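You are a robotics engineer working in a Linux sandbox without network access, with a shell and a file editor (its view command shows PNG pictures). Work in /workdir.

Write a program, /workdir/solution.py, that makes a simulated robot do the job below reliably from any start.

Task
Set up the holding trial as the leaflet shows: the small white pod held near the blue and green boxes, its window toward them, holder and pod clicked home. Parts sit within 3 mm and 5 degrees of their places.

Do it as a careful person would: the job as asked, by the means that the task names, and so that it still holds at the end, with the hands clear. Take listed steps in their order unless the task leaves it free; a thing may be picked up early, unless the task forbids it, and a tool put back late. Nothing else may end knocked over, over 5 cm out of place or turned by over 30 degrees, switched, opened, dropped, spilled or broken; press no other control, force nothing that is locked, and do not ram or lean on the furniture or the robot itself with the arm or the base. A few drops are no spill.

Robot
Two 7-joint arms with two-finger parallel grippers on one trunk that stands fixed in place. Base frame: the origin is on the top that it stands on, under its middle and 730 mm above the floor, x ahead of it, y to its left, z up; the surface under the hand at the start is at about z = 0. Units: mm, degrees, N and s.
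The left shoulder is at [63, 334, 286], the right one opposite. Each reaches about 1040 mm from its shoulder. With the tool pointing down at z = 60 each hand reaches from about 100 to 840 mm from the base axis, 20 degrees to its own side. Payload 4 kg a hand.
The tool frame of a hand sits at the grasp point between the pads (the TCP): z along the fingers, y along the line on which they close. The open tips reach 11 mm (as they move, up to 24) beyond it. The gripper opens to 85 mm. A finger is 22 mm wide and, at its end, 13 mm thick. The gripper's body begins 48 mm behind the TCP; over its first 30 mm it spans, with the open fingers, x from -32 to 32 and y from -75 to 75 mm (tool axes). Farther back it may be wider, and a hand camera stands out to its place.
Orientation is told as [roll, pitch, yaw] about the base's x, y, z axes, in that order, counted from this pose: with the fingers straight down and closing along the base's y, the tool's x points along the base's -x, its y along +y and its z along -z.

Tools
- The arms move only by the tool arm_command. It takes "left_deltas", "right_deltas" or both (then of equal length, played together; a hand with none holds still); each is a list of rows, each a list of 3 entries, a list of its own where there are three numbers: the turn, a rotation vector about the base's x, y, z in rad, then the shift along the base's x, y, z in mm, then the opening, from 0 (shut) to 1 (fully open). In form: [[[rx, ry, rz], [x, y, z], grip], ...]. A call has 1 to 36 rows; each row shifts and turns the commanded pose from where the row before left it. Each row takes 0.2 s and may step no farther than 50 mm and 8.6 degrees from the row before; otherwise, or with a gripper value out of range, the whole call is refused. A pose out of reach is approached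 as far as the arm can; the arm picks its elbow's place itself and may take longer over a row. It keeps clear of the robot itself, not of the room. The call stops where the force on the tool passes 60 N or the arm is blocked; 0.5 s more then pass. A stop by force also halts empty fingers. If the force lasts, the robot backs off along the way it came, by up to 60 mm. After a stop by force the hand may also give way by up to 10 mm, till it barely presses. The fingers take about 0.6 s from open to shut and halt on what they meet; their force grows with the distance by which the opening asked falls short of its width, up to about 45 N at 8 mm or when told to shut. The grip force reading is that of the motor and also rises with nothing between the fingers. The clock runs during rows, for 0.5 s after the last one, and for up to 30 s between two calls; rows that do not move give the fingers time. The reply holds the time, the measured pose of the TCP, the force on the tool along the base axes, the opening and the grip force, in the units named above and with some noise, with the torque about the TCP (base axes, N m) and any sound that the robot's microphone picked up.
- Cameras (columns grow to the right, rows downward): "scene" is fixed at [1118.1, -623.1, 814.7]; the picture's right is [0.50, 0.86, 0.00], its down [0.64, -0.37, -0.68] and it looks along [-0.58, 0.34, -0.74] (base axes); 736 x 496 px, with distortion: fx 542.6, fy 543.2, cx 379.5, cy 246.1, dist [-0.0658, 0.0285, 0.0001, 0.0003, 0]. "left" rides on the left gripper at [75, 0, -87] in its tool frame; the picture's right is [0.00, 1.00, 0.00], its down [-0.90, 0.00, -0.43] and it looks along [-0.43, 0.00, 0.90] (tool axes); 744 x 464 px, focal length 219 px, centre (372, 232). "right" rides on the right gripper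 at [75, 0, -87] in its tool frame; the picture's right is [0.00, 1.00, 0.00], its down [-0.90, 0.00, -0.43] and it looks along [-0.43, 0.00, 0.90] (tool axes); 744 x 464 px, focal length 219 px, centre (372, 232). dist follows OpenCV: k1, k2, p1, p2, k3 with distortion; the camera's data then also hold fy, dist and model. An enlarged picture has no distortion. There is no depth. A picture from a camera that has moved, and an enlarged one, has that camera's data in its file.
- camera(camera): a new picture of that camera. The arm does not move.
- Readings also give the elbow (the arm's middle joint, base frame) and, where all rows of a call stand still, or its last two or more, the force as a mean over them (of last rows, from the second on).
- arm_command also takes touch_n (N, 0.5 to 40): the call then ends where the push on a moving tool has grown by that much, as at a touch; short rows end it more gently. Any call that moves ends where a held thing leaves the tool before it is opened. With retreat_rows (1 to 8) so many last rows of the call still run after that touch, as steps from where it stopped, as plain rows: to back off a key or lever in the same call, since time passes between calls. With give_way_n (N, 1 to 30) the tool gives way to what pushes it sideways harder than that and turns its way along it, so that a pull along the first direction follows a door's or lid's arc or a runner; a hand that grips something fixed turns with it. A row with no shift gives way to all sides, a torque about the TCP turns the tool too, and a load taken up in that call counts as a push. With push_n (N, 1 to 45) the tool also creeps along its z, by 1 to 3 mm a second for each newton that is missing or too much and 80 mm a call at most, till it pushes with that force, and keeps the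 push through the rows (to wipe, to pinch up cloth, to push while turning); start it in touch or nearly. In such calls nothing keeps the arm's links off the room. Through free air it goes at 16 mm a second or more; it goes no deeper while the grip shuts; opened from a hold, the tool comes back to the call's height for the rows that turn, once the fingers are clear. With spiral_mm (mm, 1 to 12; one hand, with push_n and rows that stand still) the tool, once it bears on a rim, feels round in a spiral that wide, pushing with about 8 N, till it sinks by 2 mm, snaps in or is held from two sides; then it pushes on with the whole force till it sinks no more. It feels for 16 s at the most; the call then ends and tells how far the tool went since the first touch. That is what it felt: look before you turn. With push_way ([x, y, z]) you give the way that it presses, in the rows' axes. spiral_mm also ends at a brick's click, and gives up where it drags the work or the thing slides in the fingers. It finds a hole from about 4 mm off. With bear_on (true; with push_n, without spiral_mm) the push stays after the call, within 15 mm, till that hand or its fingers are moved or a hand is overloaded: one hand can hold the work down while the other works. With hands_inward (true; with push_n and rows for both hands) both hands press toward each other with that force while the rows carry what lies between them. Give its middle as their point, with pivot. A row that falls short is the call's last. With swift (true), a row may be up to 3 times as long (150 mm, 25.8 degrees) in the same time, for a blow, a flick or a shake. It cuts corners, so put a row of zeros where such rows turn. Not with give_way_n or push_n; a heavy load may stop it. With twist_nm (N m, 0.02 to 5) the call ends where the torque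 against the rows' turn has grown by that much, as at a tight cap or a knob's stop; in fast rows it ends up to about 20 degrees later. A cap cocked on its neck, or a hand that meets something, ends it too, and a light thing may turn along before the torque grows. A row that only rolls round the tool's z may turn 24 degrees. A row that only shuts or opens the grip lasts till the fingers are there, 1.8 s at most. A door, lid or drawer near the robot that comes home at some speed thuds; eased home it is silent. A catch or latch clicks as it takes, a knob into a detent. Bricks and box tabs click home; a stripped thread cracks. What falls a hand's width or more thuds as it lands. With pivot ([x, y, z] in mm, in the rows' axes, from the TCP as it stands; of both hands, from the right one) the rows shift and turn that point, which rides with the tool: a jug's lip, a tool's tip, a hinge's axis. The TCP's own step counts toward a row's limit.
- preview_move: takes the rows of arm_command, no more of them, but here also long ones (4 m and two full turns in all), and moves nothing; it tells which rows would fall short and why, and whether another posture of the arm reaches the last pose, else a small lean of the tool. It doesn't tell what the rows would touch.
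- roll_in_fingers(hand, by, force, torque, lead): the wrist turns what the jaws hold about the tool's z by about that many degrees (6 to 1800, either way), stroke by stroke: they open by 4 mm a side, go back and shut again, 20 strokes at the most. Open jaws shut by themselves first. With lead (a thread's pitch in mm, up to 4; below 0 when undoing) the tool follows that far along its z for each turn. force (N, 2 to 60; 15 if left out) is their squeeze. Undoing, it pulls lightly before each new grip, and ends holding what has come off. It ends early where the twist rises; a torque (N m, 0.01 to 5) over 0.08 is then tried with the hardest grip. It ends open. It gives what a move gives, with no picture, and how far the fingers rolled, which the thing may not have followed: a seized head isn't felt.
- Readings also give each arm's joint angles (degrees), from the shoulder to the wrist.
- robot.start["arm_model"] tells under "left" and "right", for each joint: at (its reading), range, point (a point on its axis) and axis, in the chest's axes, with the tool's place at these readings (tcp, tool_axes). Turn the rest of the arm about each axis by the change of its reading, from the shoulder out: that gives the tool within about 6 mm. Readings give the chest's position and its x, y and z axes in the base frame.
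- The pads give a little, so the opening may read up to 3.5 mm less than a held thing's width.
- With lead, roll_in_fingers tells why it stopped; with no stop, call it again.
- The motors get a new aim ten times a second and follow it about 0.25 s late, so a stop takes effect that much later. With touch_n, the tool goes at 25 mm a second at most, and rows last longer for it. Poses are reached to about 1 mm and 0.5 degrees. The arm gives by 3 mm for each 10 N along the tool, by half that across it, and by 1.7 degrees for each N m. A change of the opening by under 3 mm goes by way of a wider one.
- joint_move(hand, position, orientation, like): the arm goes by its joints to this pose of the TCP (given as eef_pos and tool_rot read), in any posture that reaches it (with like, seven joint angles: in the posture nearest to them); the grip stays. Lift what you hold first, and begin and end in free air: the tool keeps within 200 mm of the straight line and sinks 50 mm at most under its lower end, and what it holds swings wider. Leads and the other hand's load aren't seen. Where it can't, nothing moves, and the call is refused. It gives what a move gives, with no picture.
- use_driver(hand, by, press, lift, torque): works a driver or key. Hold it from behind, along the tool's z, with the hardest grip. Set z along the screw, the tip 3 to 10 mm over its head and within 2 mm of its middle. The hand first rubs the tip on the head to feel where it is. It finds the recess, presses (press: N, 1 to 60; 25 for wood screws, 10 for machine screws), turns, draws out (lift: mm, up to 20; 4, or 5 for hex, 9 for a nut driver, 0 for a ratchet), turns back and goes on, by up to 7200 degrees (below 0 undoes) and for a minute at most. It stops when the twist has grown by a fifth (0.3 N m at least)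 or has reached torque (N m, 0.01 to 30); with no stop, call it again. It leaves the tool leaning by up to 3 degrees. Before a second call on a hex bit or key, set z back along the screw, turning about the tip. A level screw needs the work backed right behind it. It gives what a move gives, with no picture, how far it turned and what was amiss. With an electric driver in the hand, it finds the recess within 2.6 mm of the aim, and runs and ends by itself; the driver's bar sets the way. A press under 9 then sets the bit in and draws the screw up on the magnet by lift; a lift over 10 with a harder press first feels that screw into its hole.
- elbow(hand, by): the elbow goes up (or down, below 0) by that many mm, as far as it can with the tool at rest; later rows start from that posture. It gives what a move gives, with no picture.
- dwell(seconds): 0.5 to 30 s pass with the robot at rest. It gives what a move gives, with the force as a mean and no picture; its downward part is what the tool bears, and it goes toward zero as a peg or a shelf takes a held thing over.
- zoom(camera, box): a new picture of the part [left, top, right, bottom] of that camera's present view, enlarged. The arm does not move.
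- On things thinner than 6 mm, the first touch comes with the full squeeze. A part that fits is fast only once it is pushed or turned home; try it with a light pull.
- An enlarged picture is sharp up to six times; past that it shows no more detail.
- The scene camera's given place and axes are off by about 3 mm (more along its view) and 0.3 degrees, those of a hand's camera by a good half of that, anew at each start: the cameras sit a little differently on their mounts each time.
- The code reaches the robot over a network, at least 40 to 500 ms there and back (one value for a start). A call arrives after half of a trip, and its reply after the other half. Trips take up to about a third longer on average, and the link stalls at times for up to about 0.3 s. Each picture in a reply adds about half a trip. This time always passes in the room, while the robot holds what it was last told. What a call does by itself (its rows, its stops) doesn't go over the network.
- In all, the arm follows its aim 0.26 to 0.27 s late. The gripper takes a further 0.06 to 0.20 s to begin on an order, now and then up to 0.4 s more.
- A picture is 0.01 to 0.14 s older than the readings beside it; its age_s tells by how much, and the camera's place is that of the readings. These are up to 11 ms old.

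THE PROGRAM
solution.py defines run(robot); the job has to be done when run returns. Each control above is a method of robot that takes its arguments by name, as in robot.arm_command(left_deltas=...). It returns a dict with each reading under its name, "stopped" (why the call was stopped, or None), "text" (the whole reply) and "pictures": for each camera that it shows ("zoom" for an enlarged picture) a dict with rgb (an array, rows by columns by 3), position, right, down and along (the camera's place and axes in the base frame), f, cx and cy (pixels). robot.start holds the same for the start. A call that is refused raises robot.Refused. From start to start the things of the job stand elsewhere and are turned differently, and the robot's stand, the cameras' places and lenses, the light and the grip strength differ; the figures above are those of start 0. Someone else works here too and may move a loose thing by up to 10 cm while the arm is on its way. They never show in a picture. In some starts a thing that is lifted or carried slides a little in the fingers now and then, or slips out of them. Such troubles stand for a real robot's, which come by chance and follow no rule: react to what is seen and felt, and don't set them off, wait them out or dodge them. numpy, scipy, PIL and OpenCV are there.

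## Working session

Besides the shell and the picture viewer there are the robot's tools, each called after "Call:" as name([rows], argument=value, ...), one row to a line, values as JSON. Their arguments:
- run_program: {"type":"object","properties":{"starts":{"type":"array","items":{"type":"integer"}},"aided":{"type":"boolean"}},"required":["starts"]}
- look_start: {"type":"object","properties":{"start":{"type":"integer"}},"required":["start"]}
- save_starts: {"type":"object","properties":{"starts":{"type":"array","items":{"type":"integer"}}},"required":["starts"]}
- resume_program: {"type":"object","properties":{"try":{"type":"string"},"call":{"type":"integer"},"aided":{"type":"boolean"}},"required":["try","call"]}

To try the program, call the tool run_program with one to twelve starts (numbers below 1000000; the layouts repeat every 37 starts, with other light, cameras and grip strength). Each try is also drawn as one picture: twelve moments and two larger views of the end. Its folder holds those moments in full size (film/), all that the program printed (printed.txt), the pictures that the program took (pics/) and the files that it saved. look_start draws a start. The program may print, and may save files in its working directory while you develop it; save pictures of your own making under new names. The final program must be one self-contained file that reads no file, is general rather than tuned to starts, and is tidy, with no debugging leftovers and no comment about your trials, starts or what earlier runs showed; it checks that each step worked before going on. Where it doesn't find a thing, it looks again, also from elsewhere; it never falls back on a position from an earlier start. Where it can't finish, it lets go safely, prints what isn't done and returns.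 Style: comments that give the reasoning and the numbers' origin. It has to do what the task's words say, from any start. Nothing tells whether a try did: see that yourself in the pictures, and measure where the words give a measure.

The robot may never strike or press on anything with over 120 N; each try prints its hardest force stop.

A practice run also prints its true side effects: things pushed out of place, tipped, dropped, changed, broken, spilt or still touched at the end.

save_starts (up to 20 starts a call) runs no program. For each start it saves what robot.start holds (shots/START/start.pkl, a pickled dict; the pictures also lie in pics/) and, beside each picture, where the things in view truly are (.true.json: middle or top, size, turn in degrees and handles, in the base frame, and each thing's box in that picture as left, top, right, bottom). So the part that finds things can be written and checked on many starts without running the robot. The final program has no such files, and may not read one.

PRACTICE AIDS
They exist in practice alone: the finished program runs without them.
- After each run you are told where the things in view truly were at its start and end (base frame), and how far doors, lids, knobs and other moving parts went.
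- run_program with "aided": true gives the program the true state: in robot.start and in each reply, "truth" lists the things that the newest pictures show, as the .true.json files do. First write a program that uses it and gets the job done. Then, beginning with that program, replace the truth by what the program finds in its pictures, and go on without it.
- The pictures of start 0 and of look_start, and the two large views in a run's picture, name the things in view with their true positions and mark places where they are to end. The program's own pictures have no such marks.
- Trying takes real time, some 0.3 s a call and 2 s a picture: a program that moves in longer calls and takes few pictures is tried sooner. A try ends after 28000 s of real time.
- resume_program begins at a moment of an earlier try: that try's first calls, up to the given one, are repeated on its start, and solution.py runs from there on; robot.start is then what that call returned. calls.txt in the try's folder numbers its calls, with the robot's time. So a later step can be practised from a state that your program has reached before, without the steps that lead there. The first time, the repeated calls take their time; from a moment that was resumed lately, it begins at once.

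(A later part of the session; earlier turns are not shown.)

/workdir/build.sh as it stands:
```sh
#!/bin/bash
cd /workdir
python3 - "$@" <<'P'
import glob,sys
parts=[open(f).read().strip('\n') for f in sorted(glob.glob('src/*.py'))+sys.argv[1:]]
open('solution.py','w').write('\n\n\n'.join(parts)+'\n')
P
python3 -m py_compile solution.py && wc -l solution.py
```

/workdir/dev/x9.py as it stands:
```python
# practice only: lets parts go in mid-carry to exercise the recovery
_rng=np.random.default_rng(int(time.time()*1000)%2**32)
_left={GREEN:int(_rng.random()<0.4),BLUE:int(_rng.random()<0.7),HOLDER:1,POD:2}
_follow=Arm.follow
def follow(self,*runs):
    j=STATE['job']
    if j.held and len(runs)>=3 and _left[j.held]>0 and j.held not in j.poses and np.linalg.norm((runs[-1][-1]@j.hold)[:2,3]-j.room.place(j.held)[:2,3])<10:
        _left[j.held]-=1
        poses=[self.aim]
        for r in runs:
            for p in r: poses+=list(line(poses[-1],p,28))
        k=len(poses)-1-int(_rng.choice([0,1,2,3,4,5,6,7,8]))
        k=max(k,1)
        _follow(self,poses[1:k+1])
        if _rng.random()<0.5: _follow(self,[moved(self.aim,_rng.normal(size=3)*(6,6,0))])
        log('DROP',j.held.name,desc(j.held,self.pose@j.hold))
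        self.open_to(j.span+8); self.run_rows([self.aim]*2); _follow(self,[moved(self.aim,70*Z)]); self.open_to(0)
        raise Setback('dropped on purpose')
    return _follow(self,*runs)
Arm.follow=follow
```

Call:
run_program(starts=[320,309,255,247,272,291,117,133,59,33,162,301], aided=true)

```text
start 320: the program ran to its end; ended at 919 s after 425 calls; force stops 0; side effects: none; picture: runs/042_start320/film.png
truly, at the start (base frame, mm): green trial box middle [822.0, -666.0, 21.0], turned 170.0 degrees; blue trial box middle [680.0, -672.0, 31.0], turned -145.0 degrees; pod holder middle [433.0, -177.0, 61.0], turned -37.0 degrees; small white pod middle [525.0, -209.0, 34.0], turned 60.0 degrees; leaflet middle [410.0, -528.0, 133.0], turned 133.0 degrees; parts mat middle [484.0, -199.0, 2.0], turned 125.0 degrees; trial plate middle [661.0, -428.0, 17.0], turned 135.0 degrees
truly, at the end (base frame, mm): green trial box middle [686.0, -453.0, 30.0], turned 135.0 degrees; blue trial box middle [678.0, -445.0, 74.0], turned -45.0 degrees; pod holder middle [614.0, -382.0, 73.0], turned 135.0 degrees; small white pod middle [614.0, -382.0, 122.0], turned 135.0 degrees; parts mat middle [484.0, -199.0, 2.0], turned 125.0 degrees; trial plate middle [661.0, -428.0, 17.0], turned 135.0 degrees; leaflet middle [410.0, -528.0, 133.0], turned 133.0 degrees
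Setback: the part has slipped out of the fingers
Setback: the holder is not squarely between the fingers

start 309: the program ran to its end; ended at 747 s after 348 calls; force stops 0; side effects: none; picture: runs/042_start309/film.png
truly, at the start (base frame, mm): green trial box middle [782.0, -539.0, 21.0], turned -65.0 degrees; blue trial box middle [623.0, -600.0, 31.0], turned 67.0 degrees; pod holder middle [272.0, -333.0, 17.0], turned 118.0 degrees; small white pod middle [268.0, -174.0, 34.0], turned 132.0 degrees; leaflet middle [362.0, -587.0, 133.0], turned 134.0 degrees; trial plate middle [520.0, -286.0, 17.0], turned 135.0 degrees
truly, at the end (base frame, mm): green trial box middle [545.0, -312.0, 30.0], turned 135.0 degrees; blue trial box middle [537.0, -304.0, 74.0], turned -45.0 degrees; pod holder middle [473.0, -239.0, 73.0], turned 135.0 degrees; small white pod middle [473.0, -240.0, 122.0], turned 134.0 degrees; trial plate middle [520.0, -286.0, 17.0], turned 135.0 degrees; leaflet middle [362.0, -588.0, 133.0], turned 134.0 degrees; parts mat middle [266.0, -170.0, 2.0], turned 132.0 degrees
Setback: the part has slipped out of the fingers

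start 255: the program ran to its end; ended at 1075 s after 461 calls; force stops 0; side effects: none; picture: runs/042_start255/film.png
truly, at the start (base frame, mm): green trial box middle [710.0, -387.0, 21.0], turned 116.0 degrees; blue trial box middle [792.0, -542.0, 31.0], turned -31.0 degrees; pod holder middle [383.0, -217.0, 27.0], turned -37.0 degrees; small white pod middle [411.0, -106.0, 33.0], turned 50.0 degrees; parts mat middle [342.0, -83.0, 2.0], turned 137.0 degrees; leaflet middle [357.0, -539.0, 133.0], turned 134.0 degrees; trial plate middle [520.0, -286.0, 17.0], turned 135.0 degrees
truly, at the end (base frame, mm): green trial box middle [545.0, -312.0, 30.0], turned 135.0 degrees; blue trial box middle [537.0, -304.0, 74.0], turned -45.0 degrees; pod holder middle [472.0, -240.0, 73.0], turned 135.0 degrees; small white pod middle [472.0, -241.0, 123.0], turned 135.0 degrees; parts mat middle [342.0, -83.0, 2.0], turned 137.0 degrees; trial plate middle [520.0, -286.0, 17.0], turned 135.0 degrees
Setback: the part has slipped out of the fingers
Setback: the part has slipped out of the fingers
Setback: the blue box is not where it should be

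start 247: the program ran to its end; ended at 841 s after 388 calls; force stops 0; side effects: none; picture: runs/042_start247/film.png
truly, at the start (base frame, mm): green trial box middle [689.0, -501.0, 21.0], turned 29.0 degrees; blue trial box middle [777.0, -626.0, 31.0], turned 153.0 degrees; pod holder middle [389.0, -351.0, 57.0], turned -123.0 degrees; small white pod middle [406.0, -179.0, 34.0], turned -163.0 degrees; leaflet middle [401.0, -603.0, 133.0], turned 126.0 degrees; parts mat middle [393.0, -147.0, 2.0], turned 161.0 degrees; trial plate middle [555.0, -322.0, 17.0], turned 135.0 degrees
truly, at the end (base frame, mm): green trial box middle [580.0, -347.0, 30.0], turned 135.0 degrees; blue trial box middle [571.0, -339.0, 74.0], turned -45.0 degrees; pod holder middle [508.0, -275.0, 73.0], turned 135.0 degrees; small white pod middle [508.0, -275.0, 122.0], turned 135.0 degrees; trial plate middle [555.0, -322.0, 17.0], turned 135.0 degrees; leaflet middle [401.0, -603.0, 133.0], turned 126.0 degrees; parts mat middle [393.0, -147.0, 2.0], turned 161.0 degrees
Setback: the part has slipped out of the fingers
Setback: the blue box is not where it should be

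start 272: the program ran to its end; ended at 946 s after 438 calls; force stops 0; side effects: none; picture: runs/042_start272/film.png
truly, at the start (base frame, mm): green trial box middle [782.0, -539.0, 21.0], turned -65.0 degrees; blue trial box middle [623.0, -600.0, 31.0], turned 67.0 degrees; pod holder middle [272.0, -333.0, 17.0], turned 118.0 degrees; small white pod middle [268.0, -174.0, 34.0], turned 132.0 degrees; leaflet middle [362.0, -587.0, 133.0], turned 134.0 degrees; trial plate middle [520.0, -286.0, 17.0], turned 135.0 degrees; parts mat middle [266.0, -170.0, 2.0], turned 132.0 degrees
truly, at the end (base frame, mm): green trial box middle [545.0, -311.0, 30.0], turned 135.0 degrees; blue trial box middle [537.0, -303.0, 74.0], turned -45.0 degrees; pod holder middle [473.0, -240.0, 73.0], turned 135.0 degrees; small white pod middle [473.0, -240.0, 122.0], turned 135.0 degrees; trial plate middle [520.0, -286.0, 17.0], turned 135.0 degrees; parts mat middle [266.0, -170.0, 2.0], turned 132.0 degrees; leaflet middle [362.0, -587.0, 133.0], turned 134.0 degrees
Setback: the green box is not where it should be
Setback: the green box is not squarely between the fingers
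Setback: the part has slipped out of the fingers

start 291: the program ran to its end; ended at 582 s after 235 calls; force stops 0; side effects: none; picture: runs/042_start291/film.png
truly, at the start (base frame, mm): green trial box middle [677.0, -512.0, 21.0], turned -52.0 degrees; blue trial box middle [440.0, -437.0, 31.0], turned -42.0 degrees; pod holder middle [192.0, -240.0, 61.0], turned 170.0 degrees; small white pod middle [284.0, 14.0, 30.0], turned -107.0 degrees; leaflet middle [326.0, -545.0, 133.0], turned 136.0 degrees; parts mat middle [283.0, -181.0, 2.0], turned 132.0 degrees; trial plate middle [520.0, -286.0, 17.0], turned 135.0 degrees
truly, at the end (base frame, mm): green trial box middle [545.0, -311.0, 30.0], turned 135.0 degrees; blue trial box middle [537.0, -303.0, 74.0], turned 135.0 degrees; pod holder middle [474.0, -240.0, 73.0], turned 135.0 degrees; small white pod middle [475.0, -240.0, 123.0], turned 135.0 degrees; trial plate middle [520.0, -286.0, 17.0], turned 135.0 degrees; parts mat middle [283.0, -181.0, 2.0], turned 132.0 degrees; leaflet middle [326.0, -545.0, 133.0], turned 136.0 degrees

start 117: the program ran to its end; ended at 520 s after 232 calls; force stops 0; side effects: none; picture: runs/042_start117/film.png
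truly, at the start (base frame, mm): green trial box middle [758.0, -347.0, 21.0], turned -150.0 degrees; blue trial box middle [457.0, -412.0, 31.0], turned -12.0 degrees; pod holder middle [310.0, -293.0, 61.0], turned 40.0 degrees; small white pod middle [320.0, -174.0, 34.0], turned 64.0 degrees; leaflet middle [285.0, -534.0, 133.0], turned 135.0 degrees; parts mat middle [336.0, -192.0, 2.0], turned 136.0 degrees; trial plate middle [520.0, -286.0, 17.0], turned 135.0 degrees
truly, at the end (base frame, mm): green trial box middle [545.0, -312.0, 30.0], turned 135.0 degrees; blue trial box middle [536.0, -304.0, 74.0], turned -45.0 degrees; pod holder middle [473.0, -240.0, 73.0], turned 135.0 degrees; small white pod middle [474.0, -240.0, 122.0], turned 135.0 degrees; trial plate middle [520.0, -286.0, 17.0], turned 135.0 degrees; parts mat middle [336.0, -192.0, 2.0], turned 136.0 degrees; leaflet middle [285.0, -534.0, 133.0], turned 135.0 degrees

start 133: the program ran to its end; ended at 824 s after 403 calls; force stops 0; side effects: none; picture: runs/042_start133/film.png
truly, at the start (base frame, mm): green trial box middle [724.0, -332.0, 21.0], turned 27.0 degrees; blue trial box middle [644.0, -451.0, 31.0], turned 116.0 degrees; pod holder middle [195.0, -242.0, 57.0], turned 7.0 degrees; small white pod middle [358.0, -148.0, 34.0], turned 22.0 degrees; leaflet middle [298.0, -538.0, 133.0], turned 133.0 degrees; parts mat middle [398.0, -117.0, 2.0], turned 133.0 degrees; trial plate middle [520.0, -286.0, 17.0], turned 135.0 degrees
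truly, at the end (base frame, mm): green trial box middle [545.0, -312.0, 30.0], turned 135.0 degrees; blue trial box middle [536.0, -303.0, 74.0], turned -45.0 degrees; pod holder middle [473.0, -240.0, 73.0], turned 135.0 degrees; small white pod middle [473.0, -240.0, 122.0], turned 135.0 degrees; trial plate middle [520.0, -286.0, 17.0], turned 135.0 degrees; parts mat middle [398.0, -117.0, 2.0], turned 133.0 degrees; leaflet middle [298.0, -538.0, 133.0], turned 133.0 degrees
Setback: the part has slipped out of the fingers
Setback: the part has slipped out of the fingers

start 59: the program ran to its end; ended at 674 s after 314 calls; force stops 0; side effects: none; picture: runs/042_start59/film.png
truly, at the start (base frame, mm): green trial box middle [724.0, -332.0, 21.0], turned 27.0 degrees; blue trial box middle [644.0, -451.0, 31.0], turned 116.0 degrees; pod holder middle [195.0, -242.0, 57.0], turned 7.0 degrees; small white pod middle [358.0, -148.0, 34.0], turned 22.0 degrees; leaflet middle [298.0, -538.0, 133.0], turned 133.0 degrees; parts mat middle [398.0, -117.0, 2.0], turned 133.0 degrees; trial plate middle [520.0, -286.0, 17.0], turned 135.0 degrees
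truly, at the end (base frame, mm): green trial box middle [545.0, -312.0, 30.0], turned 135.0 degrees; blue trial box middle [536.0, -303.0, 74.0], turned -45.0 degrees; pod holder middle [472.0, -240.0, 73.0], turned 135.0 degrees; small white pod middle [473.0, -240.0, 122.0], turned 135.0 degrees; trial plate middle [520.0, -286.0, 17.0], turned 135.0 degrees; parts mat middle [398.0, -117.0, 2.0], turned 133.0 degrees; leaflet middle [298.0, -538.0, 133.0], turned 133.0 degrees
Setback: the holder is not squarely between the fingers

start 33: the program ran to its end; ended at 550 s after 253 calls; force stops 0; side effects: none; picture: runs/042_start33/film.png
truly, at the start (base frame, mm): green trial box middle [710.0, -387.0, 21.0], turned 116.0 degrees; blue trial box middle [792.0, -542.0, 31.0], turned -31.0 degrees; pod holder middle [383.0, -217.0, 27.0], turned -37.0 degrees; small white pod middle [411.0, -106.0, 33.0], turned 50.0 degrees; parts mat middle [342.0, -83.0, 2.0], turned 137.0 degrees; leaflet middle [357.0, -539.0, 133.0], turned 134.0 degrees; trial plate middle [520.0, -286.0, 17.0], turned 135.0 degrees
truly, at the end (base frame, mm): green trial box middle [545.0, -312.0, 30.0], turned 135.0 degrees; blue trial box middle [536.0, -304.0, 74.0], turned 135.0 degrees; pod holder middle [473.0, -240.0, 73.0], turned 135.0 degrees; small white pod middle [473.0, -241.0, 123.0], turned 135.0 degrees; trial plate middle [520.0, -286.0, 17.0], turned 135.0 degrees; leaflet middle [357.0, -539.0, 133.0], turned 134.0 degrees; parts mat middle [342.0, -83.0, 2.0], turned 137.0 degrees

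start 162: the program ran to its end; ended at 491 s after 234 calls; force stops 0; side effects: none; picture: runs/042_start162/film.png
truly, at the start (base frame, mm): green trial box middle [686.0, -430.0, 21.0], turned 166.0 degrees; blue trial box middle [559.0, -506.0, 31.0], turned 94.0 degrees; pod holder middle [186.0, -262.0, 57.0], turned -62.0 degrees; small white pod middle [587.0, -144.0, 30.0], turned 125.0 degrees; leaflet middle [297.0, -530.0, 133.0], turned 132.0 degrees; trial plate middle [520.0, -286.0, 17.0], turned 135.0 degrees; parts mat middle [339.0, -127.0, 2.0], turned 135.0 degrees
truly, at the end (base frame, mm): green trial box middle [545.0, -312.0, 30.0], turned 135.0 degrees; blue trial box middle [536.0, -303.0, 74.0], turned -45.0 degrees; pod holder middle [473.0, -240.0, 73.0], turned 135.0 degrees; small white pod middle [473.0, -240.0, 123.0], turned 135.0 degrees; trial plate middle [520.0, -286.0, 17.0], turned 135.0 degrees; leaflet middle [297.0, -530.0, 133.0], turned 132.0 degrees; parts mat middle [339.0, -127.0, 2.0], turned 135.0 degrees

start 301: the program ran to its end; ended at 964 s after 398 calls; force stops 0; side effects: none; picture: runs/042_start301/film.png
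truly, at the start (base frame, mm): green trial box middle [768.0, -532.0, 21.0], turned -43.0 degrees; blue trial box middle [607.0, -647.0, 31.0], turned 93.0 degrees; pod holder middle [315.0, -197.0, 61.0], turned 43.0 degrees; small white pod middle [337.0, -96.0, 14.0], turned -59.0 degrees; leaflet middle [291.0, -516.0, 133.0], turned 137.0 degrees; parts mat middle [354.0, -210.0, 2.0], turned 125.0 degrees; trial plate middle [590.0, -357.0, 17.0], turned 135.0 degrees
truly, at the end (base frame, mm): green trial box middle [616.0, -383.0, 30.0], turned 136.0 degrees; blue trial box middle [608.0, -374.0, 74.0], turned 136.0 degrees; pod holder middle [544.0, -311.0, 73.0], turned 135.0 degrees; small white pod middle [545.0, -312.0, 122.0], turned 135.0 degrees; trial plate middle [590.0, -357.0, 17.0], turned 135.0 degrees; parts mat middle [354.0, -210.0, 2.0], turned 125.0 degrees; leaflet middle [291.0, -516.0, 133.0], turned 137.0 degrees
Setback: the part has slipped out of the fingers
Setback: the part has slipped out of the fingers
```

```bash
cd /workdir; for d in runs/042*; do echo "== $(basename $d) $(grep -E 'STEP|transfer|SETBACK' $d/log.txt | sed -E 's/^ *[0-9.]+ c[0-9]+ +//; s/STEP (.).*/|\1/; s/transfer: none.*/none/; s/transfer (w[0-9]+) tilt ([0-9>-]+).* t([0-9]+)\.[0-9] q.* ([0-9]+s)/\1:\2:t\3/; s/!! SETBACK.*/!!/' | tr '\n' ' ')"; done; cat dev/err.py | head -30; ./build.sh dev/trace.py dev/x9.py
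```

```text
== 042_start117 |g w56:0->0:t0 |b w50:1->0:t0 |h w45:0->0:t0 |p w38:0->0:t0 |b |p 
== 042_start133 |g w56:1->0:t0 |b w50:0->1:t0 !! |g |b w50:0->0:t0 !! |g |b w44:0->0:t0 |h w45:20->20:t0 |p w38:0->0:t0 |b |p 
== 042_start162 |g w56:0->0:t0 |b w44:0->0:t0 |h w45:40->40:t0 |p w38:0->0:t0 |b |p 
== 042_start247 |g w56:0->0:t0 |b w44:10->9:t0 !! |g |b w44:10->10:t0 !! |g |b w44:20->20:t0 |h w45:0->0:t0 |p w38:0->0:t0 |b |p 
== 042_start255 |g w56:0->0:t0 |b w44:10->10:t0 !! |g |b w44:10->10:t0 !! |g |b w50:0->0:t0 !! |g |b w50:0->0:t0 |h w45:38->40:t0 |p w38:9->0:t0 |b |p 
== 042_start272 |g w56:10->10:t0 !! |g w56:20->20:t0 !! |g w56:20->20:t0 |b w50:1->1:t0 !! |g |b w50:0->0:t0 |h none w45:7->10:t90 |h w45:48->40:t0 |p w38:0->0:t0 |b |p 
== 042_start291 |g w56:0->0:t0 |b w50:1->1:t0 |h w45:20->20:t0 |p w38:0->1:t0 |b |p 
== 042_start301 |g w56:10->10:t0 !! |g w56:10->10:t0 |b w44:1->0:t0 !! |g |b w44:0->0:t0 |h w45:0->0:t0 |p none w38:30->60:t0 |p w38:0->1:t0 |b |p 
== 042_start309 |g w56:10->10:t0 |b w50:0->0:t0 |h none w45:8->10:t90 |h w45:57->30:t0 !! |b |h w45:57->30:t0 |p w38:0->0:t0 |b |p 
== 042_start320 |g w56:30->30:t0 !! |g none w28:31->30:t0 |g w56:1->0:t0 |b w50:1->0:t0 |h w45:0->0:t0 !! !! |b |h none w45:2->0:t90 |h w45:48->40:t0 |p w38:0->1:t1 |b |p 
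== 042_start33 |g w56:0->0:t0 |b w44:10->10:t0 |h w45:38->40:t0 |p w38:9->0:t0 |b |p 
== 042_start59 |g w56:0->0:t0 |b w50:0->0:t0 |h w45:20->20:t0 !! |b |h w45:20->20:t0 |p w38:0->0:t0 |b |p 
# end errors of traced aided runs against the nominal places from the true plate pose
import re,glob,sys,ast,numpy as np
NOM={'green':(-36,30),'blue ':(-24,74),'holde':(66,72.5),'pod':(66,121.7)}
for pat in sys.argv[1:]:
  for f in sorted(glob.glob(f'/workdir/runs/{pat}*/log.txt')):
    t=open(f).read(); m=re.search(r'([\d.]+) c(\d+) END (\{.*\}) undone (\[.*?\])',t)
    if not m: print(f,'NO END'); continue
    d=ast.literal_eval(m[3]); s=''
    if 'plate' in d:
      (px,py,_),yaw,_=d['plate']; u=np.array([np.cos(np.radians(yaw)),np.sin(np.radians(yaw))])
      for k,(a,z) in NOM.items():
        c,y,tl=d[k]; e=np.linalg.norm(np.r_[np.array(c[:2])-(px,py)-a*u,c[2]-z]); dy=(y-yaw+90)%180-90 if k=='blue ' else (y-yaw+180)%360-180
        s+=f' {k} {e:.1f}/{dy:+.0f}/{tl}'
    print(f.split('/')[3],m[1],s,m[4],'setb',t.count('SETBACK'),'drops',t.count('left the tool; the comm ['),'pops',t.count('heard pop'),'phF',t.count('push_home False'),'TRACEBACK' if 'Traceback' in t else '')
2004 solution.py
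```

Call:
run_program(starts=[61,65,98,40,44,49,52,56], aided=true)

```text
start 61: the program ran to its end; ended at 1502 s after 662 calls; force stops 0; side effects: none; picture: runs/043_start61/film.png
truly, at the start (base frame, mm): green trial box middle [822.0, -666.0, 21.0], turned 170.0 degrees; blue trial box middle [680.0, -672.0, 31.0], turned -145.0 degrees; pod holder middle [433.0, -177.0, 61.0], turned -37.0 degrees; small white pod middle [525.0, -209.0, 34.0], turned 60.0 degrees; leaflet middle [410.0, -528.0, 133.0], turned 133.0 degrees; parts mat middle [484.0, -199.0, 2.0], turned 125.0 degrees
truly, at the end (base frame, mm): green trial box middle [686.0, -453.0, 30.0], turned 135.0 degrees; blue trial box middle [677.0, -444.0, 74.0], turned -45.0 degrees; pod holder middle [614.0, -381.0, 73.0], turned 135.0 degrees; small white pod middle [615.0, -382.0, 122.0], turned 135.0 degrees; trial plate middle [661.0, -428.0, 17.0], turned 135.0 degrees; leaflet middle [410.0, -528.0, 133.0], turned 133.0 degrees; parts mat middle [484.0, -199.0, 2.0], turned 125.0 degrees
Setback: dropped on purpose
Setback: dropped on purpose
Setback: dropped on purpose
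Setback: dropped on purpose

start 65: the program ran to its end; ended at 2057 s after 872 calls; force stops 0; side effects: none; picture: runs/043_start65/film.png
truly, at the start (base frame, mm): green trial box middle [866.0, -494.0, 21.0], turned 65.0 degrees; blue trial box middle [697.0, -626.0, 31.0], turned 60.0 degrees; pod holder middle [496.0, -367.0, 17.0], turned 119.0 degrees; small white pod middle [519.0, -193.0, 34.0], turned 4.0 degrees; leaflet middle [360.0, -568.0, 133.0], turned 140.0 degrees; trial plate middle [661.0, -428.0, 17.0], turned 135.0 degrees; parts mat middle [523.0, -231.0, 2.0], turned 111.0 degrees
truly, at the end (base frame, mm): green trial box middle [687.0, -454.0, 30.0], turned 135.0 degrees; blue trial box middle [678.0, -445.0, 74.0], turned 135.0 degrees; pod holder middle [615.0, -381.0, 73.0], turned 135.0 degrees; small white pod middle [616.0, -382.0, 122.0], turned 135.0 degrees; trial plate middle [661.0, -428.0, 17.0], turned 135.0 degrees; leaflet middle [360.0, -568.0, 133.0], turned 140.0 degrees; parts mat middle [523.0, -231.0, 2.0], turned 111.0 degrees
Setback: the green box is not squarely between the fingers
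Setback: dropped on purpose
Setback: dropped on purpose
Setback: dropped on purpose
Setback: the part has slipped out of the fingers
Setback: the pod is not squarely between the fingers

start 98: the program ran to its end; ended at 1685 s after 754 calls; force stops 0; side effects: none; picture: runs/043_start98/film.png
truly, at the start (base frame, mm): green trial box middle [822.0, -666.0, 21.0], turned 170.0 degrees; blue trial box middle [680.0, -672.0, 31.0], turned -145.0 degrees; pod holder middle [433.0, -177.0, 61.0], turned -37.0 degrees; small white pod middle [525.0, -209.0, 34.0], turned 60.0 degrees; leaflet middle [410.0, -528.0, 133.0], turned 133.0 degrees; parts mat middle [484.0, -199.0, 2.0], turned 125.0 degrees; trial plate middle [661.0, -428.0, 17.0], turned 135.0 degrees
truly, at the end (base frame, mm): green trial box middle [687.0, -453.0, 30.0], turned 135.0 degrees; blue trial box middle [679.0, -445.0, 74.0], turned 135.0 degrees; pod holder middle [614.0, -380.0, 73.0], turned 135.0 degrees; small white pod middle [613.0, -380.0, 123.0], turned 135.0 degrees; parts mat middle [483.0, -198.0, 2.0], turned 124.0 degrees; trial plate middle [661.0, -428.0, 17.0], turned 135.0 degrees; leaflet middle [410.0, -528.0, 133.0], turned 133.0 degrees
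Setback: the green box is not where it should be
Setback: dropped on purpose
Setback: dropped on purpose
Setback: dropped on purpose
Setback: dropped on purpose

start 40: the program ran to its end; ended at 1479 s after 702 calls; force stops 0; side effects: none; picture: runs/043_start40/film.png
truly, at the start (base frame, mm): green trial box middle [716.0, -490.0, 21.0], turned 24.0 degrees; blue trial box middle [633.0, -598.0, 31.0], turned -29.0 degrees; pod holder middle [392.0, -352.0, 57.0], turned 128.0 degrees; small white pod middle [465.0, -226.0, 14.0], turned -114.0 degrees; leaflet middle [338.0, -558.0, 133.0], turned 138.0 degrees; parts mat middle [381.0, -189.0, 2.0], turned 138.0 degrees; trial plate middle [590.0, -357.0, 17.0], turned 135.0 degrees
truly, at the end (base frame, mm): green trial box middle [616.0, -383.0, 30.0], turned 135.0 degrees; blue trial box middle [608.0, -374.0, 74.0], turned -45.0 degrees; pod holder middle [544.0, -310.0, 73.0], turned 135.0 degrees; small white pod middle [545.0, -311.0, 123.0], turned 135.0 degrees; trial plate middle [590.0, -357.0, 17.0], turned 135.0 degrees; parts mat middle [381.0, -189.0, 2.0], turned 138.0 degrees; leaflet middle [338.0, -558.0, 133.0], turned 138.0 degrees
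Setback: dropped on purpose
Setback: dropped on purpose
Setback: the arm fell short
Setback: dropped on purpose
Setback: the part has slipped out of the fingers

start 44: the program ran to its end; ended at 4629 s after 1348 calls; force stops 0; side effects: ht pod on the floor; picture: runs/043_start44/film.png
truly, at the start (base frame, mm): green trial box middle [760.0, -511.0, 21.0], turned 52.0 degrees; blue trial box middle [591.0, -684.0, 31.0], turned 83.0 degrees; pod holder middle [342.0, -291.0, 61.0], turned -161.0 degrees; small white pod middle [536.0, -159.0, 30.0], turned 165.0 degrees; leaflet middle [316.0, -547.0, 133.0], turned 130.0 degrees; trial plate middle [590.0, -357.0, 17.0], turned 135.0 degrees; parts mat middle [366.0, -219.0, 2.0], turned 134.0 degrees
truly, at the end (base frame, mm): green trial box middle [616.0, -383.0, 30.0], turned 135.0 degrees; blue trial box middle [607.0, -375.0, 74.0], turned -45.0 degrees; pod holder middle [544.0, -310.0, 73.0], turned 135.0 degrees; small white pod middle [789.0, 103.0, -716.0], turned -4.0 degrees; trial plate middle [590.0, -357.0, 17.0], turned 135.0 degrees; parts mat middle [366.0, -219.0, 2.0], turned 134.0 degrees; leaflet middle [316.0, -547.0, 133.0], turned 130.0 degrees
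Setback: dropped on purpose
Setback: dropped on purpose
Setback: dropped on purpose
Dead end: the pod is not to be found
Dead end: the pod is not to be found
Dead end: the pod is not to be found
Not done: the pod was not seen home in the holder.

start 49: the program ran to its end; ended at 1393 s after 620 calls; force stops 0; side effects: none; picture: runs/043_start49/film.png
truly, at the start (base frame, mm): green trial box middle [696.0, -397.0, 21.0], turned -87.0 degrees; blue trial box middle [577.0, -462.0, 31.0], turned -108.0 degrees; pod holder middle [225.0, -261.0, 57.0], turned -127.0 degrees; small white pod middle [480.0, -106.0, 30.0], turned 93.0 degrees; leaflet middle [392.0, -531.0, 133.0], turned 141.0 degrees; parts mat middle [339.0, -127.0, 2.0], turned 135.0 degrees; trial plate middle [520.0, -286.0, 17.0], turned 135.0 degrees
truly, at the end (base frame, mm): green trial box middle [545.0, -312.0, 30.0], turned 135.0 degrees; blue trial box middle [537.0, -304.0, 74.0], turned -45.0 degrees; pod holder middle [473.0, -239.0, 73.0], turned 135.0 degrees; small white pod middle [473.0, -238.0, 122.0], turned 135.0 degrees; leaflet middle [392.0, -531.0, 133.0], turned 141.0 degrees; trial plate middle [520.0, -286.0, 17.0], turned 135.0 degrees; parts mat middle [339.0, -127.0, 2.0], turned 135.0 degrees
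Setback: dropped on purpose
Setback: dropped on purpose
Setback: dropped on purpose
Setback: dropped on purpose

start 52: the program ran to its end; ended at 1266 s after 619 calls; force stops 0; side effects: none; picture: runs/043_start52/film.png
truly, at the start (base frame, mm): green trial box middle [770.0, -400.0, 21.0], turned -51.0 degrees; blue trial box middle [724.0, -536.0, 31.0], turned 129.0 degrees; pod holder middle [275.0, -283.0, 57.0], turned 127.0 degrees; small white pod middle [367.0, -59.0, 34.0], turned 58.0 degrees; leaflet middle [416.0, -494.0, 133.0], turned 143.0 degrees; parts mat middle [363.0, -124.0, 2.0], turned 124.0 degrees; trial plate middle [520.0, -286.0, 17.0], turned 135.0 degrees
truly, at the end (base frame, mm): green trial box middle [545.0, -313.0, 30.0], turned 135.0 degrees; blue trial box middle [537.0, -305.0, 74.0], turned -45.0 degrees; pod holder middle [472.0, -240.0, 73.0], turned 135.0 degrees; small white pod middle [472.0, -240.0, 122.0], turned 136.0 degrees; trial plate middle [520.0, -286.0, 17.0], turned 135.0 degrees; parts mat middle [363.0, -124.0, 2.0], turned 124.0 degrees; leaflet middle [416.0, -494.0, 133.0], turned 143.0 degrees
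Setback: dropped on purpose
Setback: dropped on purpose
Setback: dropped on purpose
Setback: dropped on purpose

start 56: the program ran to its end; ended at 1589 s after 800 calls; force stops 0; side effects: none; picture: runs/043_start56/film.png
truly, at the start (base frame, mm): green trial box middle [719.0, -369.0, 21.0], turned -113.0 degrees; blue trial box middle [587.0, -490.0, 31.0], turned -52.0 degrees; pod holder middle [212.0, -151.0, 57.0], turned 79.0 degrees; small white pod middle [284.0, -109.0, 32.0], turned -83.0 degrees; leaflet middle [327.0, -525.0, 133.0], turned 136.0 degrees; parts mat middle [362.0, -143.0, 2.0], turned 127.0 degrees; trial plate middle [520.0, -286.0, 17.0], turned 135.0 degrees
truly, at the end (base frame, mm): green trial box middle [545.0, -312.0, 30.0], turned 135.0 degrees; blue trial box middle [537.0, -303.0, 74.0], turned 135.0 degrees; pod holder middle [473.0, -240.0, 73.0], turned 135.0 degrees; small white pod middle [474.0, -240.0, 122.0], turned 136.0 degrees; trial plate middle [520.0, -286.0, 17.0], turned 135.0 degrees; leaflet middle [327.0, -525.0, 133.0], turned 136.0 degrees; parts mat middle [362.0, -143.0, 2.0], turned 127.0 degrees
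Setback: the part has slipped out of the fingers
Setback: the green box is not where it should be
Setback: dropped on purpose
Setback: dropped on purpose
Setback: the blue box is not squarely between the fingers
Setback: dropped on purpose
Setback: dropped on purpose
Setback: dropped on purpose
```

```bash
cd /workdir && grep -h -A3 "DROP" runs/043_start44/log.txt | cut -c1-170 | tail -14; echo; grep -B8 -A6 "fell short" runs/043_start40/log.txt | cut -c1-230; for d in runs/043*; do echo "== $(basename $d) $(grep -E 'STEP|transfer|SETBACK' $d/log.txt | sed -E 's/^ *[0-9.]+ c[0-9]+ +//; s/STEP (.).*/|\1/; s/transfer: none.*/none/; s/transfer (w[0-9]+) tilt ([0-9>-]+).* t([0-9]+)\.[0-9] q.* ([0-9]+s)/\1:\2:t\3/; s/!! SETBACK.*/!!/' | tr '\n' ' ')"; done; grep -h END runs/043*/log.txt | sed 's/.*undone//'
```

```text
 172.9 c58 DROP green box (694.8,-450.8,68.3) y89.9 t1.6
 178.2 c62 !! SETBACK in carry : dropped on purpose
 184.4 c65 overview (0,)
 224.9 c89   search green v[12, 13, 14, 15] m0.77 e1375 iv2.1 (691.7,-457.1,30.4) y73.8 t13.1 T(692, -457, 31) y74 t14 rival m0.58 e866  8s
--
 444.5 c193 DROP holder (544.9,-313.1,117.3) y135.1 t0.4
 449.7 c197 !! SETBACK in carry : dropped on purpose
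 456.1 c200 overview (0,)
 499.9 c225   search holde v[36, 37, 38, 39] m0.56 e893 iv1.8 (510.7,-277.6,37.7) y-45.4 t112.6 T(511, -278, 38) y-45 t112 rival m0.29 e463  8s
--
 807.4 c363 DROP pod (557.1,-273.9,181.3) y139.5 t0.4
 808.7 c365     arm_command {} heard thud None [564.8, -280.6, 202.2] w 46.0 
 812.7 c367 !! SETBACK in carry : dropped on purpose
 819.1 c370 overview (0,)

 738.1 c356     posture fix [-12.   0. -17.  -1.   7.  -1.  -7.]
 755.8 c365   search pod v[61, 62] m0.71 e491 iv1.3 (416.2,-167.5,17.5) y124.8 t89.2 T(416, -168, 18) y-141 t90 rival m0.45 e240  10s
 755.8 c365   transfer w38 tilt 49->40 tip [ 0.  0. 29.] to (544.8,-311.1,121.9) y134.8 t0.3 q [[59, 54, 0, 108, 51, 59, 19], [-12, 59, 0, 54, -21, 101, 149]] 1s
 768.2 c371   confirm pod v63 m0.68 iv0.48 moved [0.6 0.9] (416.4,-167.6,18.1) y10.5 t90.1 T(416, -168, 18) y-141 t90
 777.2 c377   hold v64 m0.59 change [-0.3  0.1 -0.2] [ 0.1 -0.5  0. ] (416.5,-167.6,48.8) y-50.7 t90.6 T(416, -168, 48) y-149 t90 2s
 787.1 c379 DROP pod (523.7,-292.5,182.9) y136.3 t20.0
 787.1 c380     arm_command {} heard thud None [535.3, -296.8, 200.0] w 46.1 
 789.2 c382     REACH right hand row 3 (row 3: joint 6 at its end (1 is at the shoulder); short by 10.0 mm and 0.0 degrees)
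 795.0 c383 !! SETBACK in carry : the arm fell short
 798.0 c386     REACH right hand row 10 (row 10: joint 6 at its end (1 is at the shoulder); short by 4.0 mm and 0.0 degrees)
 800.6 c386 overview (0,)
 814.0 c395     posture fix [12. -1. 17.  1. -5.  2.  5.]
 838.9 c410   search pod v[65, 66, 67, 68] m0.63 e713 iv2.2 (283.7,-190.7,18.9) y46.9 t86.8 T(285, -190, 17) y138 t86 rival m0.58 e614  37s
 838.9 c410 STEP blue box
 869.5 c414     posture fix [-15.   0. -17.  -0.   2.  -0.  -3.]
== 043_start40 |g w56:0->0:t0 |b w50:0->0:t0 !! |g |b w50:0->0:t0 |h w45:0->0:t0 !! |b |h w45:7->0:t0 |p none w38:1->0:t90 |p w38:49->40:t0 !! |b |h |p w38:37->50:t0 !! |b |h |p none w28:1->0:t90 !! |b |h |p w28:60->30:t0 |b |p 
== 043_start44 |g w56:10->10:t0 !! |g w56:13->0:t0 |b w44:1->0:t0 |h w45:0->0:t0 !! |b |h none w45:52->60:t0 |h w45:0->0:t0 |p w38:1->0:t0 !! |b !! !! !! !! !! !! !! !! !! !! !! !! !! |b |h |p !! !! !! !! !! !! !! !! !! !! !! !! !! |p !! !! !! !! !! !! !! !! !! !! !! !! !! 
== 043_start49 |g w56:0->0:t0 |b w50:0->0:t0 !! |g |b w50:0->0:t0 |h w45:20->20:t0 !! |b |h w45:0->0:t0 |p w38:1->0:t0 !! |b |h |p w38:42->40:t0 !! |b |h |p none w38:0->0:t90 |p w38:29->60:t0 |b |p 
== 043_start52 |g w56:0->0:t0 |b w44:0->0:t0 !! |g |b w50:12->0:t0 |h w45:10->10:t0 !! |b |h w45:1->0:t0 |p w38:0->0:t0 !! |b |h |p w38:1->1:t0 !! |b |h |p none w38:1->0:t90 |p w38:40->49:t0 |b |p 
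== 043_start56 |g w56:0->0:t0 !! |g w56:0->0:t0 !! |g w56:0->0:t0 !! |g w56:0->0:t0 |b w50:0->0:t0 !! |g |b w50:0->0:t0 !! |g |b w44:0->0:t0 |h w45:10->10:t0 !! |b |h w45:0->0:t0 |p w38:3->10:t0 !! |b |h |p w38:39->50:t0 !! |b |h |p w38:1->0:t0 |b |p 
== 043_start61 |g w56:30->30:t0 |b w44:0->0:t0 !! |g |b w50:0->0:t0 |h w45:0->0:t0 !! |b |h w45:1->0:t0 |p w38:0->1:t0 !! |b |h |p none w38:29->60:t0 |p w38:0->0:t0 !! |b |h |p none w28:29->60:t0 |p w28:0->0:t0 |b |p 
== 043_start65 |g w28:20->20:t0 !! |g w28:20->20:t0 |b w50:0->0:t0 |h w45:48->40:t0 !! |b |h none w35:8->0:t90 |h none w35:24->60:t0 |h w45:0->0:t0 |p w38:0->0:t0 !! |b |h |p w38:30->60:t0 !! |b |h w45:1->0:t0 |p none w60:0->0:t90 !! |b |h |p none w38:59->30:t0 !! |b |h |p none w38:39->50:t0 |p w38:1->0:t0 |b |p 
== 043_start98 |g w56:30->30:t0 !! |g w56:20->20:t0 !! |g w56:1->0:t0 |b w50:1->0:t0 |h w45:0->0:t0 !! |b |h none w45:5->0:t90 |h none w45:27->60:t0 |h w45:0->0:t0 |p w38:0->1:t0 !! |b |h |p none w38:40->50:t0 |p w38:0->0:t0 !! |b |h |p none w60:1->0:t90 |p w38:30->60:t0 |b |p 
 [] real 1539s, cpu 286s, pics 116
 ['pod'] real 5137s, cpu 2358s, pics 226
 [] real 1416s, cpu 231s, pics 101
 [] real 1377s, cpu 233s, pics 102
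 [] real 1623s, cpu 276s, pics 130
 [] real 1542s, cpu 255s, pics 108
 [] real 1903s, cpu 374s, pics 141
 [] real 1670s, cpu 332s, pics 121
```

```bash
cd /workdir && ./build.sh && diff final_037.py solution.py; awk 'length>100' solution.py | wc -l; python3 -m pyflakes solution.py 2>&1 | head; grep -nE "open\(|pickle|truth|imwrite|np\.load|log\(" solution.py; cp solution.py final_044.py; rm -rf src_044; cp -r src src_044
```

```text
1881 solution.py
874a875
> ANOTHER_STOP = 20  # The cost of one more grip, and so of one more chance to slip.
1059c1060
<         """The grasps by which the part may be seated, as grasps_of gives them.
---
>         """As grasps_of, but those by which the part may not be seated cost infinitely much.
1063,1068c1064,1070
<         if part is not HOLDER:
<             return grasps_of(part)
<         if len(self.tried[part]) > 4:
<             return grasps_of(part)[:2]
<         width, grasps, costs = grasps_of(part)[1]
<         return [(width, grasps[tilt(grasps) < 45], costs[tilt(grasps) < 45])]
---
>         grips = []
>         for index, (width, grasps, costs) in enumerate(grasps_of(part)):
>             if part is HOLDER:
>                 fit = index < 2 if len(self.tried[part]) > 4 else (index == 1) & (tilt(grasps) < 45)
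>                 costs = np.where(fit, costs, np.inf)
>             grips.append((width, grasps, costs))
>         return grips
1075,1078c1077,1080
<         """What it costs to seat the part from each pose: 30 if that takes another stop."""
<         best = np.full(len(poses), 30.0)
<         for width, grasps, costs in self.seating_grips(part):
<             costs = costs + self.strain(self.place(part) @ grasps, width, part)
---
>         """What it costs to seat the part from each pose, by way of two of the others at most."""
>         strains, costs, endings = [], [], []
>         for (width, grasps, cost), (*_, ending) in zip(grasps_of(part), self.seating_grips(part)):
>             ending = ending + self.strain(self.place(part) @ grasps, width, part)
1081,1086c1083,1097
<             # Only ten of the likeliest grasps are checked; chance spreads them out.
<             hopes = np.where(fair, costs + 4 * RANDOM.random(len(costs)), np.inf)
<             picks = np.argsort(hopes)[:, :10]
<             strains = self.strain((poses[:, None] @ grasps[picks]).reshape(-1, 4, 4), width, part)
<             best = np.minimum(best, (costs[picks] + strains.reshape(picks.shape)).min(1))
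<         return best
---
>             # Of the grasps that point the same way and serve the same poses, the best will do.
>             order = np.lexsort((cost, ending))
>             kinds = np.c_[grasps[:, :3, 1:3].reshape(-1, 6).round(2), fair.T]
>             picks = order[np.unique(kinds[order], axis=0, return_index=True)[1]]
>             tools, fair = tools[:, picks], fair[:, picks]
>             strains.append(np.full(fair.shape, np.inf))
>             strains[-1][fair] = self.strain(tools[fair], width, part)
>             costs.append(cost[picks])
>             endings.append(ending[picks])
>         strains, costs, endings = np.hstack(strains), np.hstack(costs), np.hstack(endings)
>         values = (strains + endings).min(1)
>         for _ in range(2):
>             onward = ANOTHER_STOP + costs + (strains + values[:, None]).min(0)
>             values = np.minimum(values, (strains + onward).min(1))
>         return np.minimum(values, 6 * ANOTHER_STOP)  # Any stop is better than none.
1103,1106c1114,1116
<         # Upright is best. Failing that, another face should come down, to get on from there.
<         prices = 5 * (1 - poses[:, 2, 2]) + 3 * (poses[:, 2, :3] @ now[2, :3] > 0.9)
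<         prices += np.repeat(costs[chosen], len(turned)) + self.prospects(part, poses)
<         prices += RANDOM.random(len(poses))
---
>         prices = np.repeat(costs[chosen], len(turned)) + self.prospects(part, poses)
>         # Upright is best, and chance keeps a new try from repeating the last.
>         prices += 5 * (1 - poses[:, 2, 2]) + RANDOM.random(len(poses))
0
python3.13: No module named pyflakes
424:        self.log = cv2.GaussianBlur(np.log(self.rgb.astype(np.float32) + 15), (0, 0), 0.7)
670:            total += seen * np.log(view.lookup(image, points)[:, 0] + 0.01)
```

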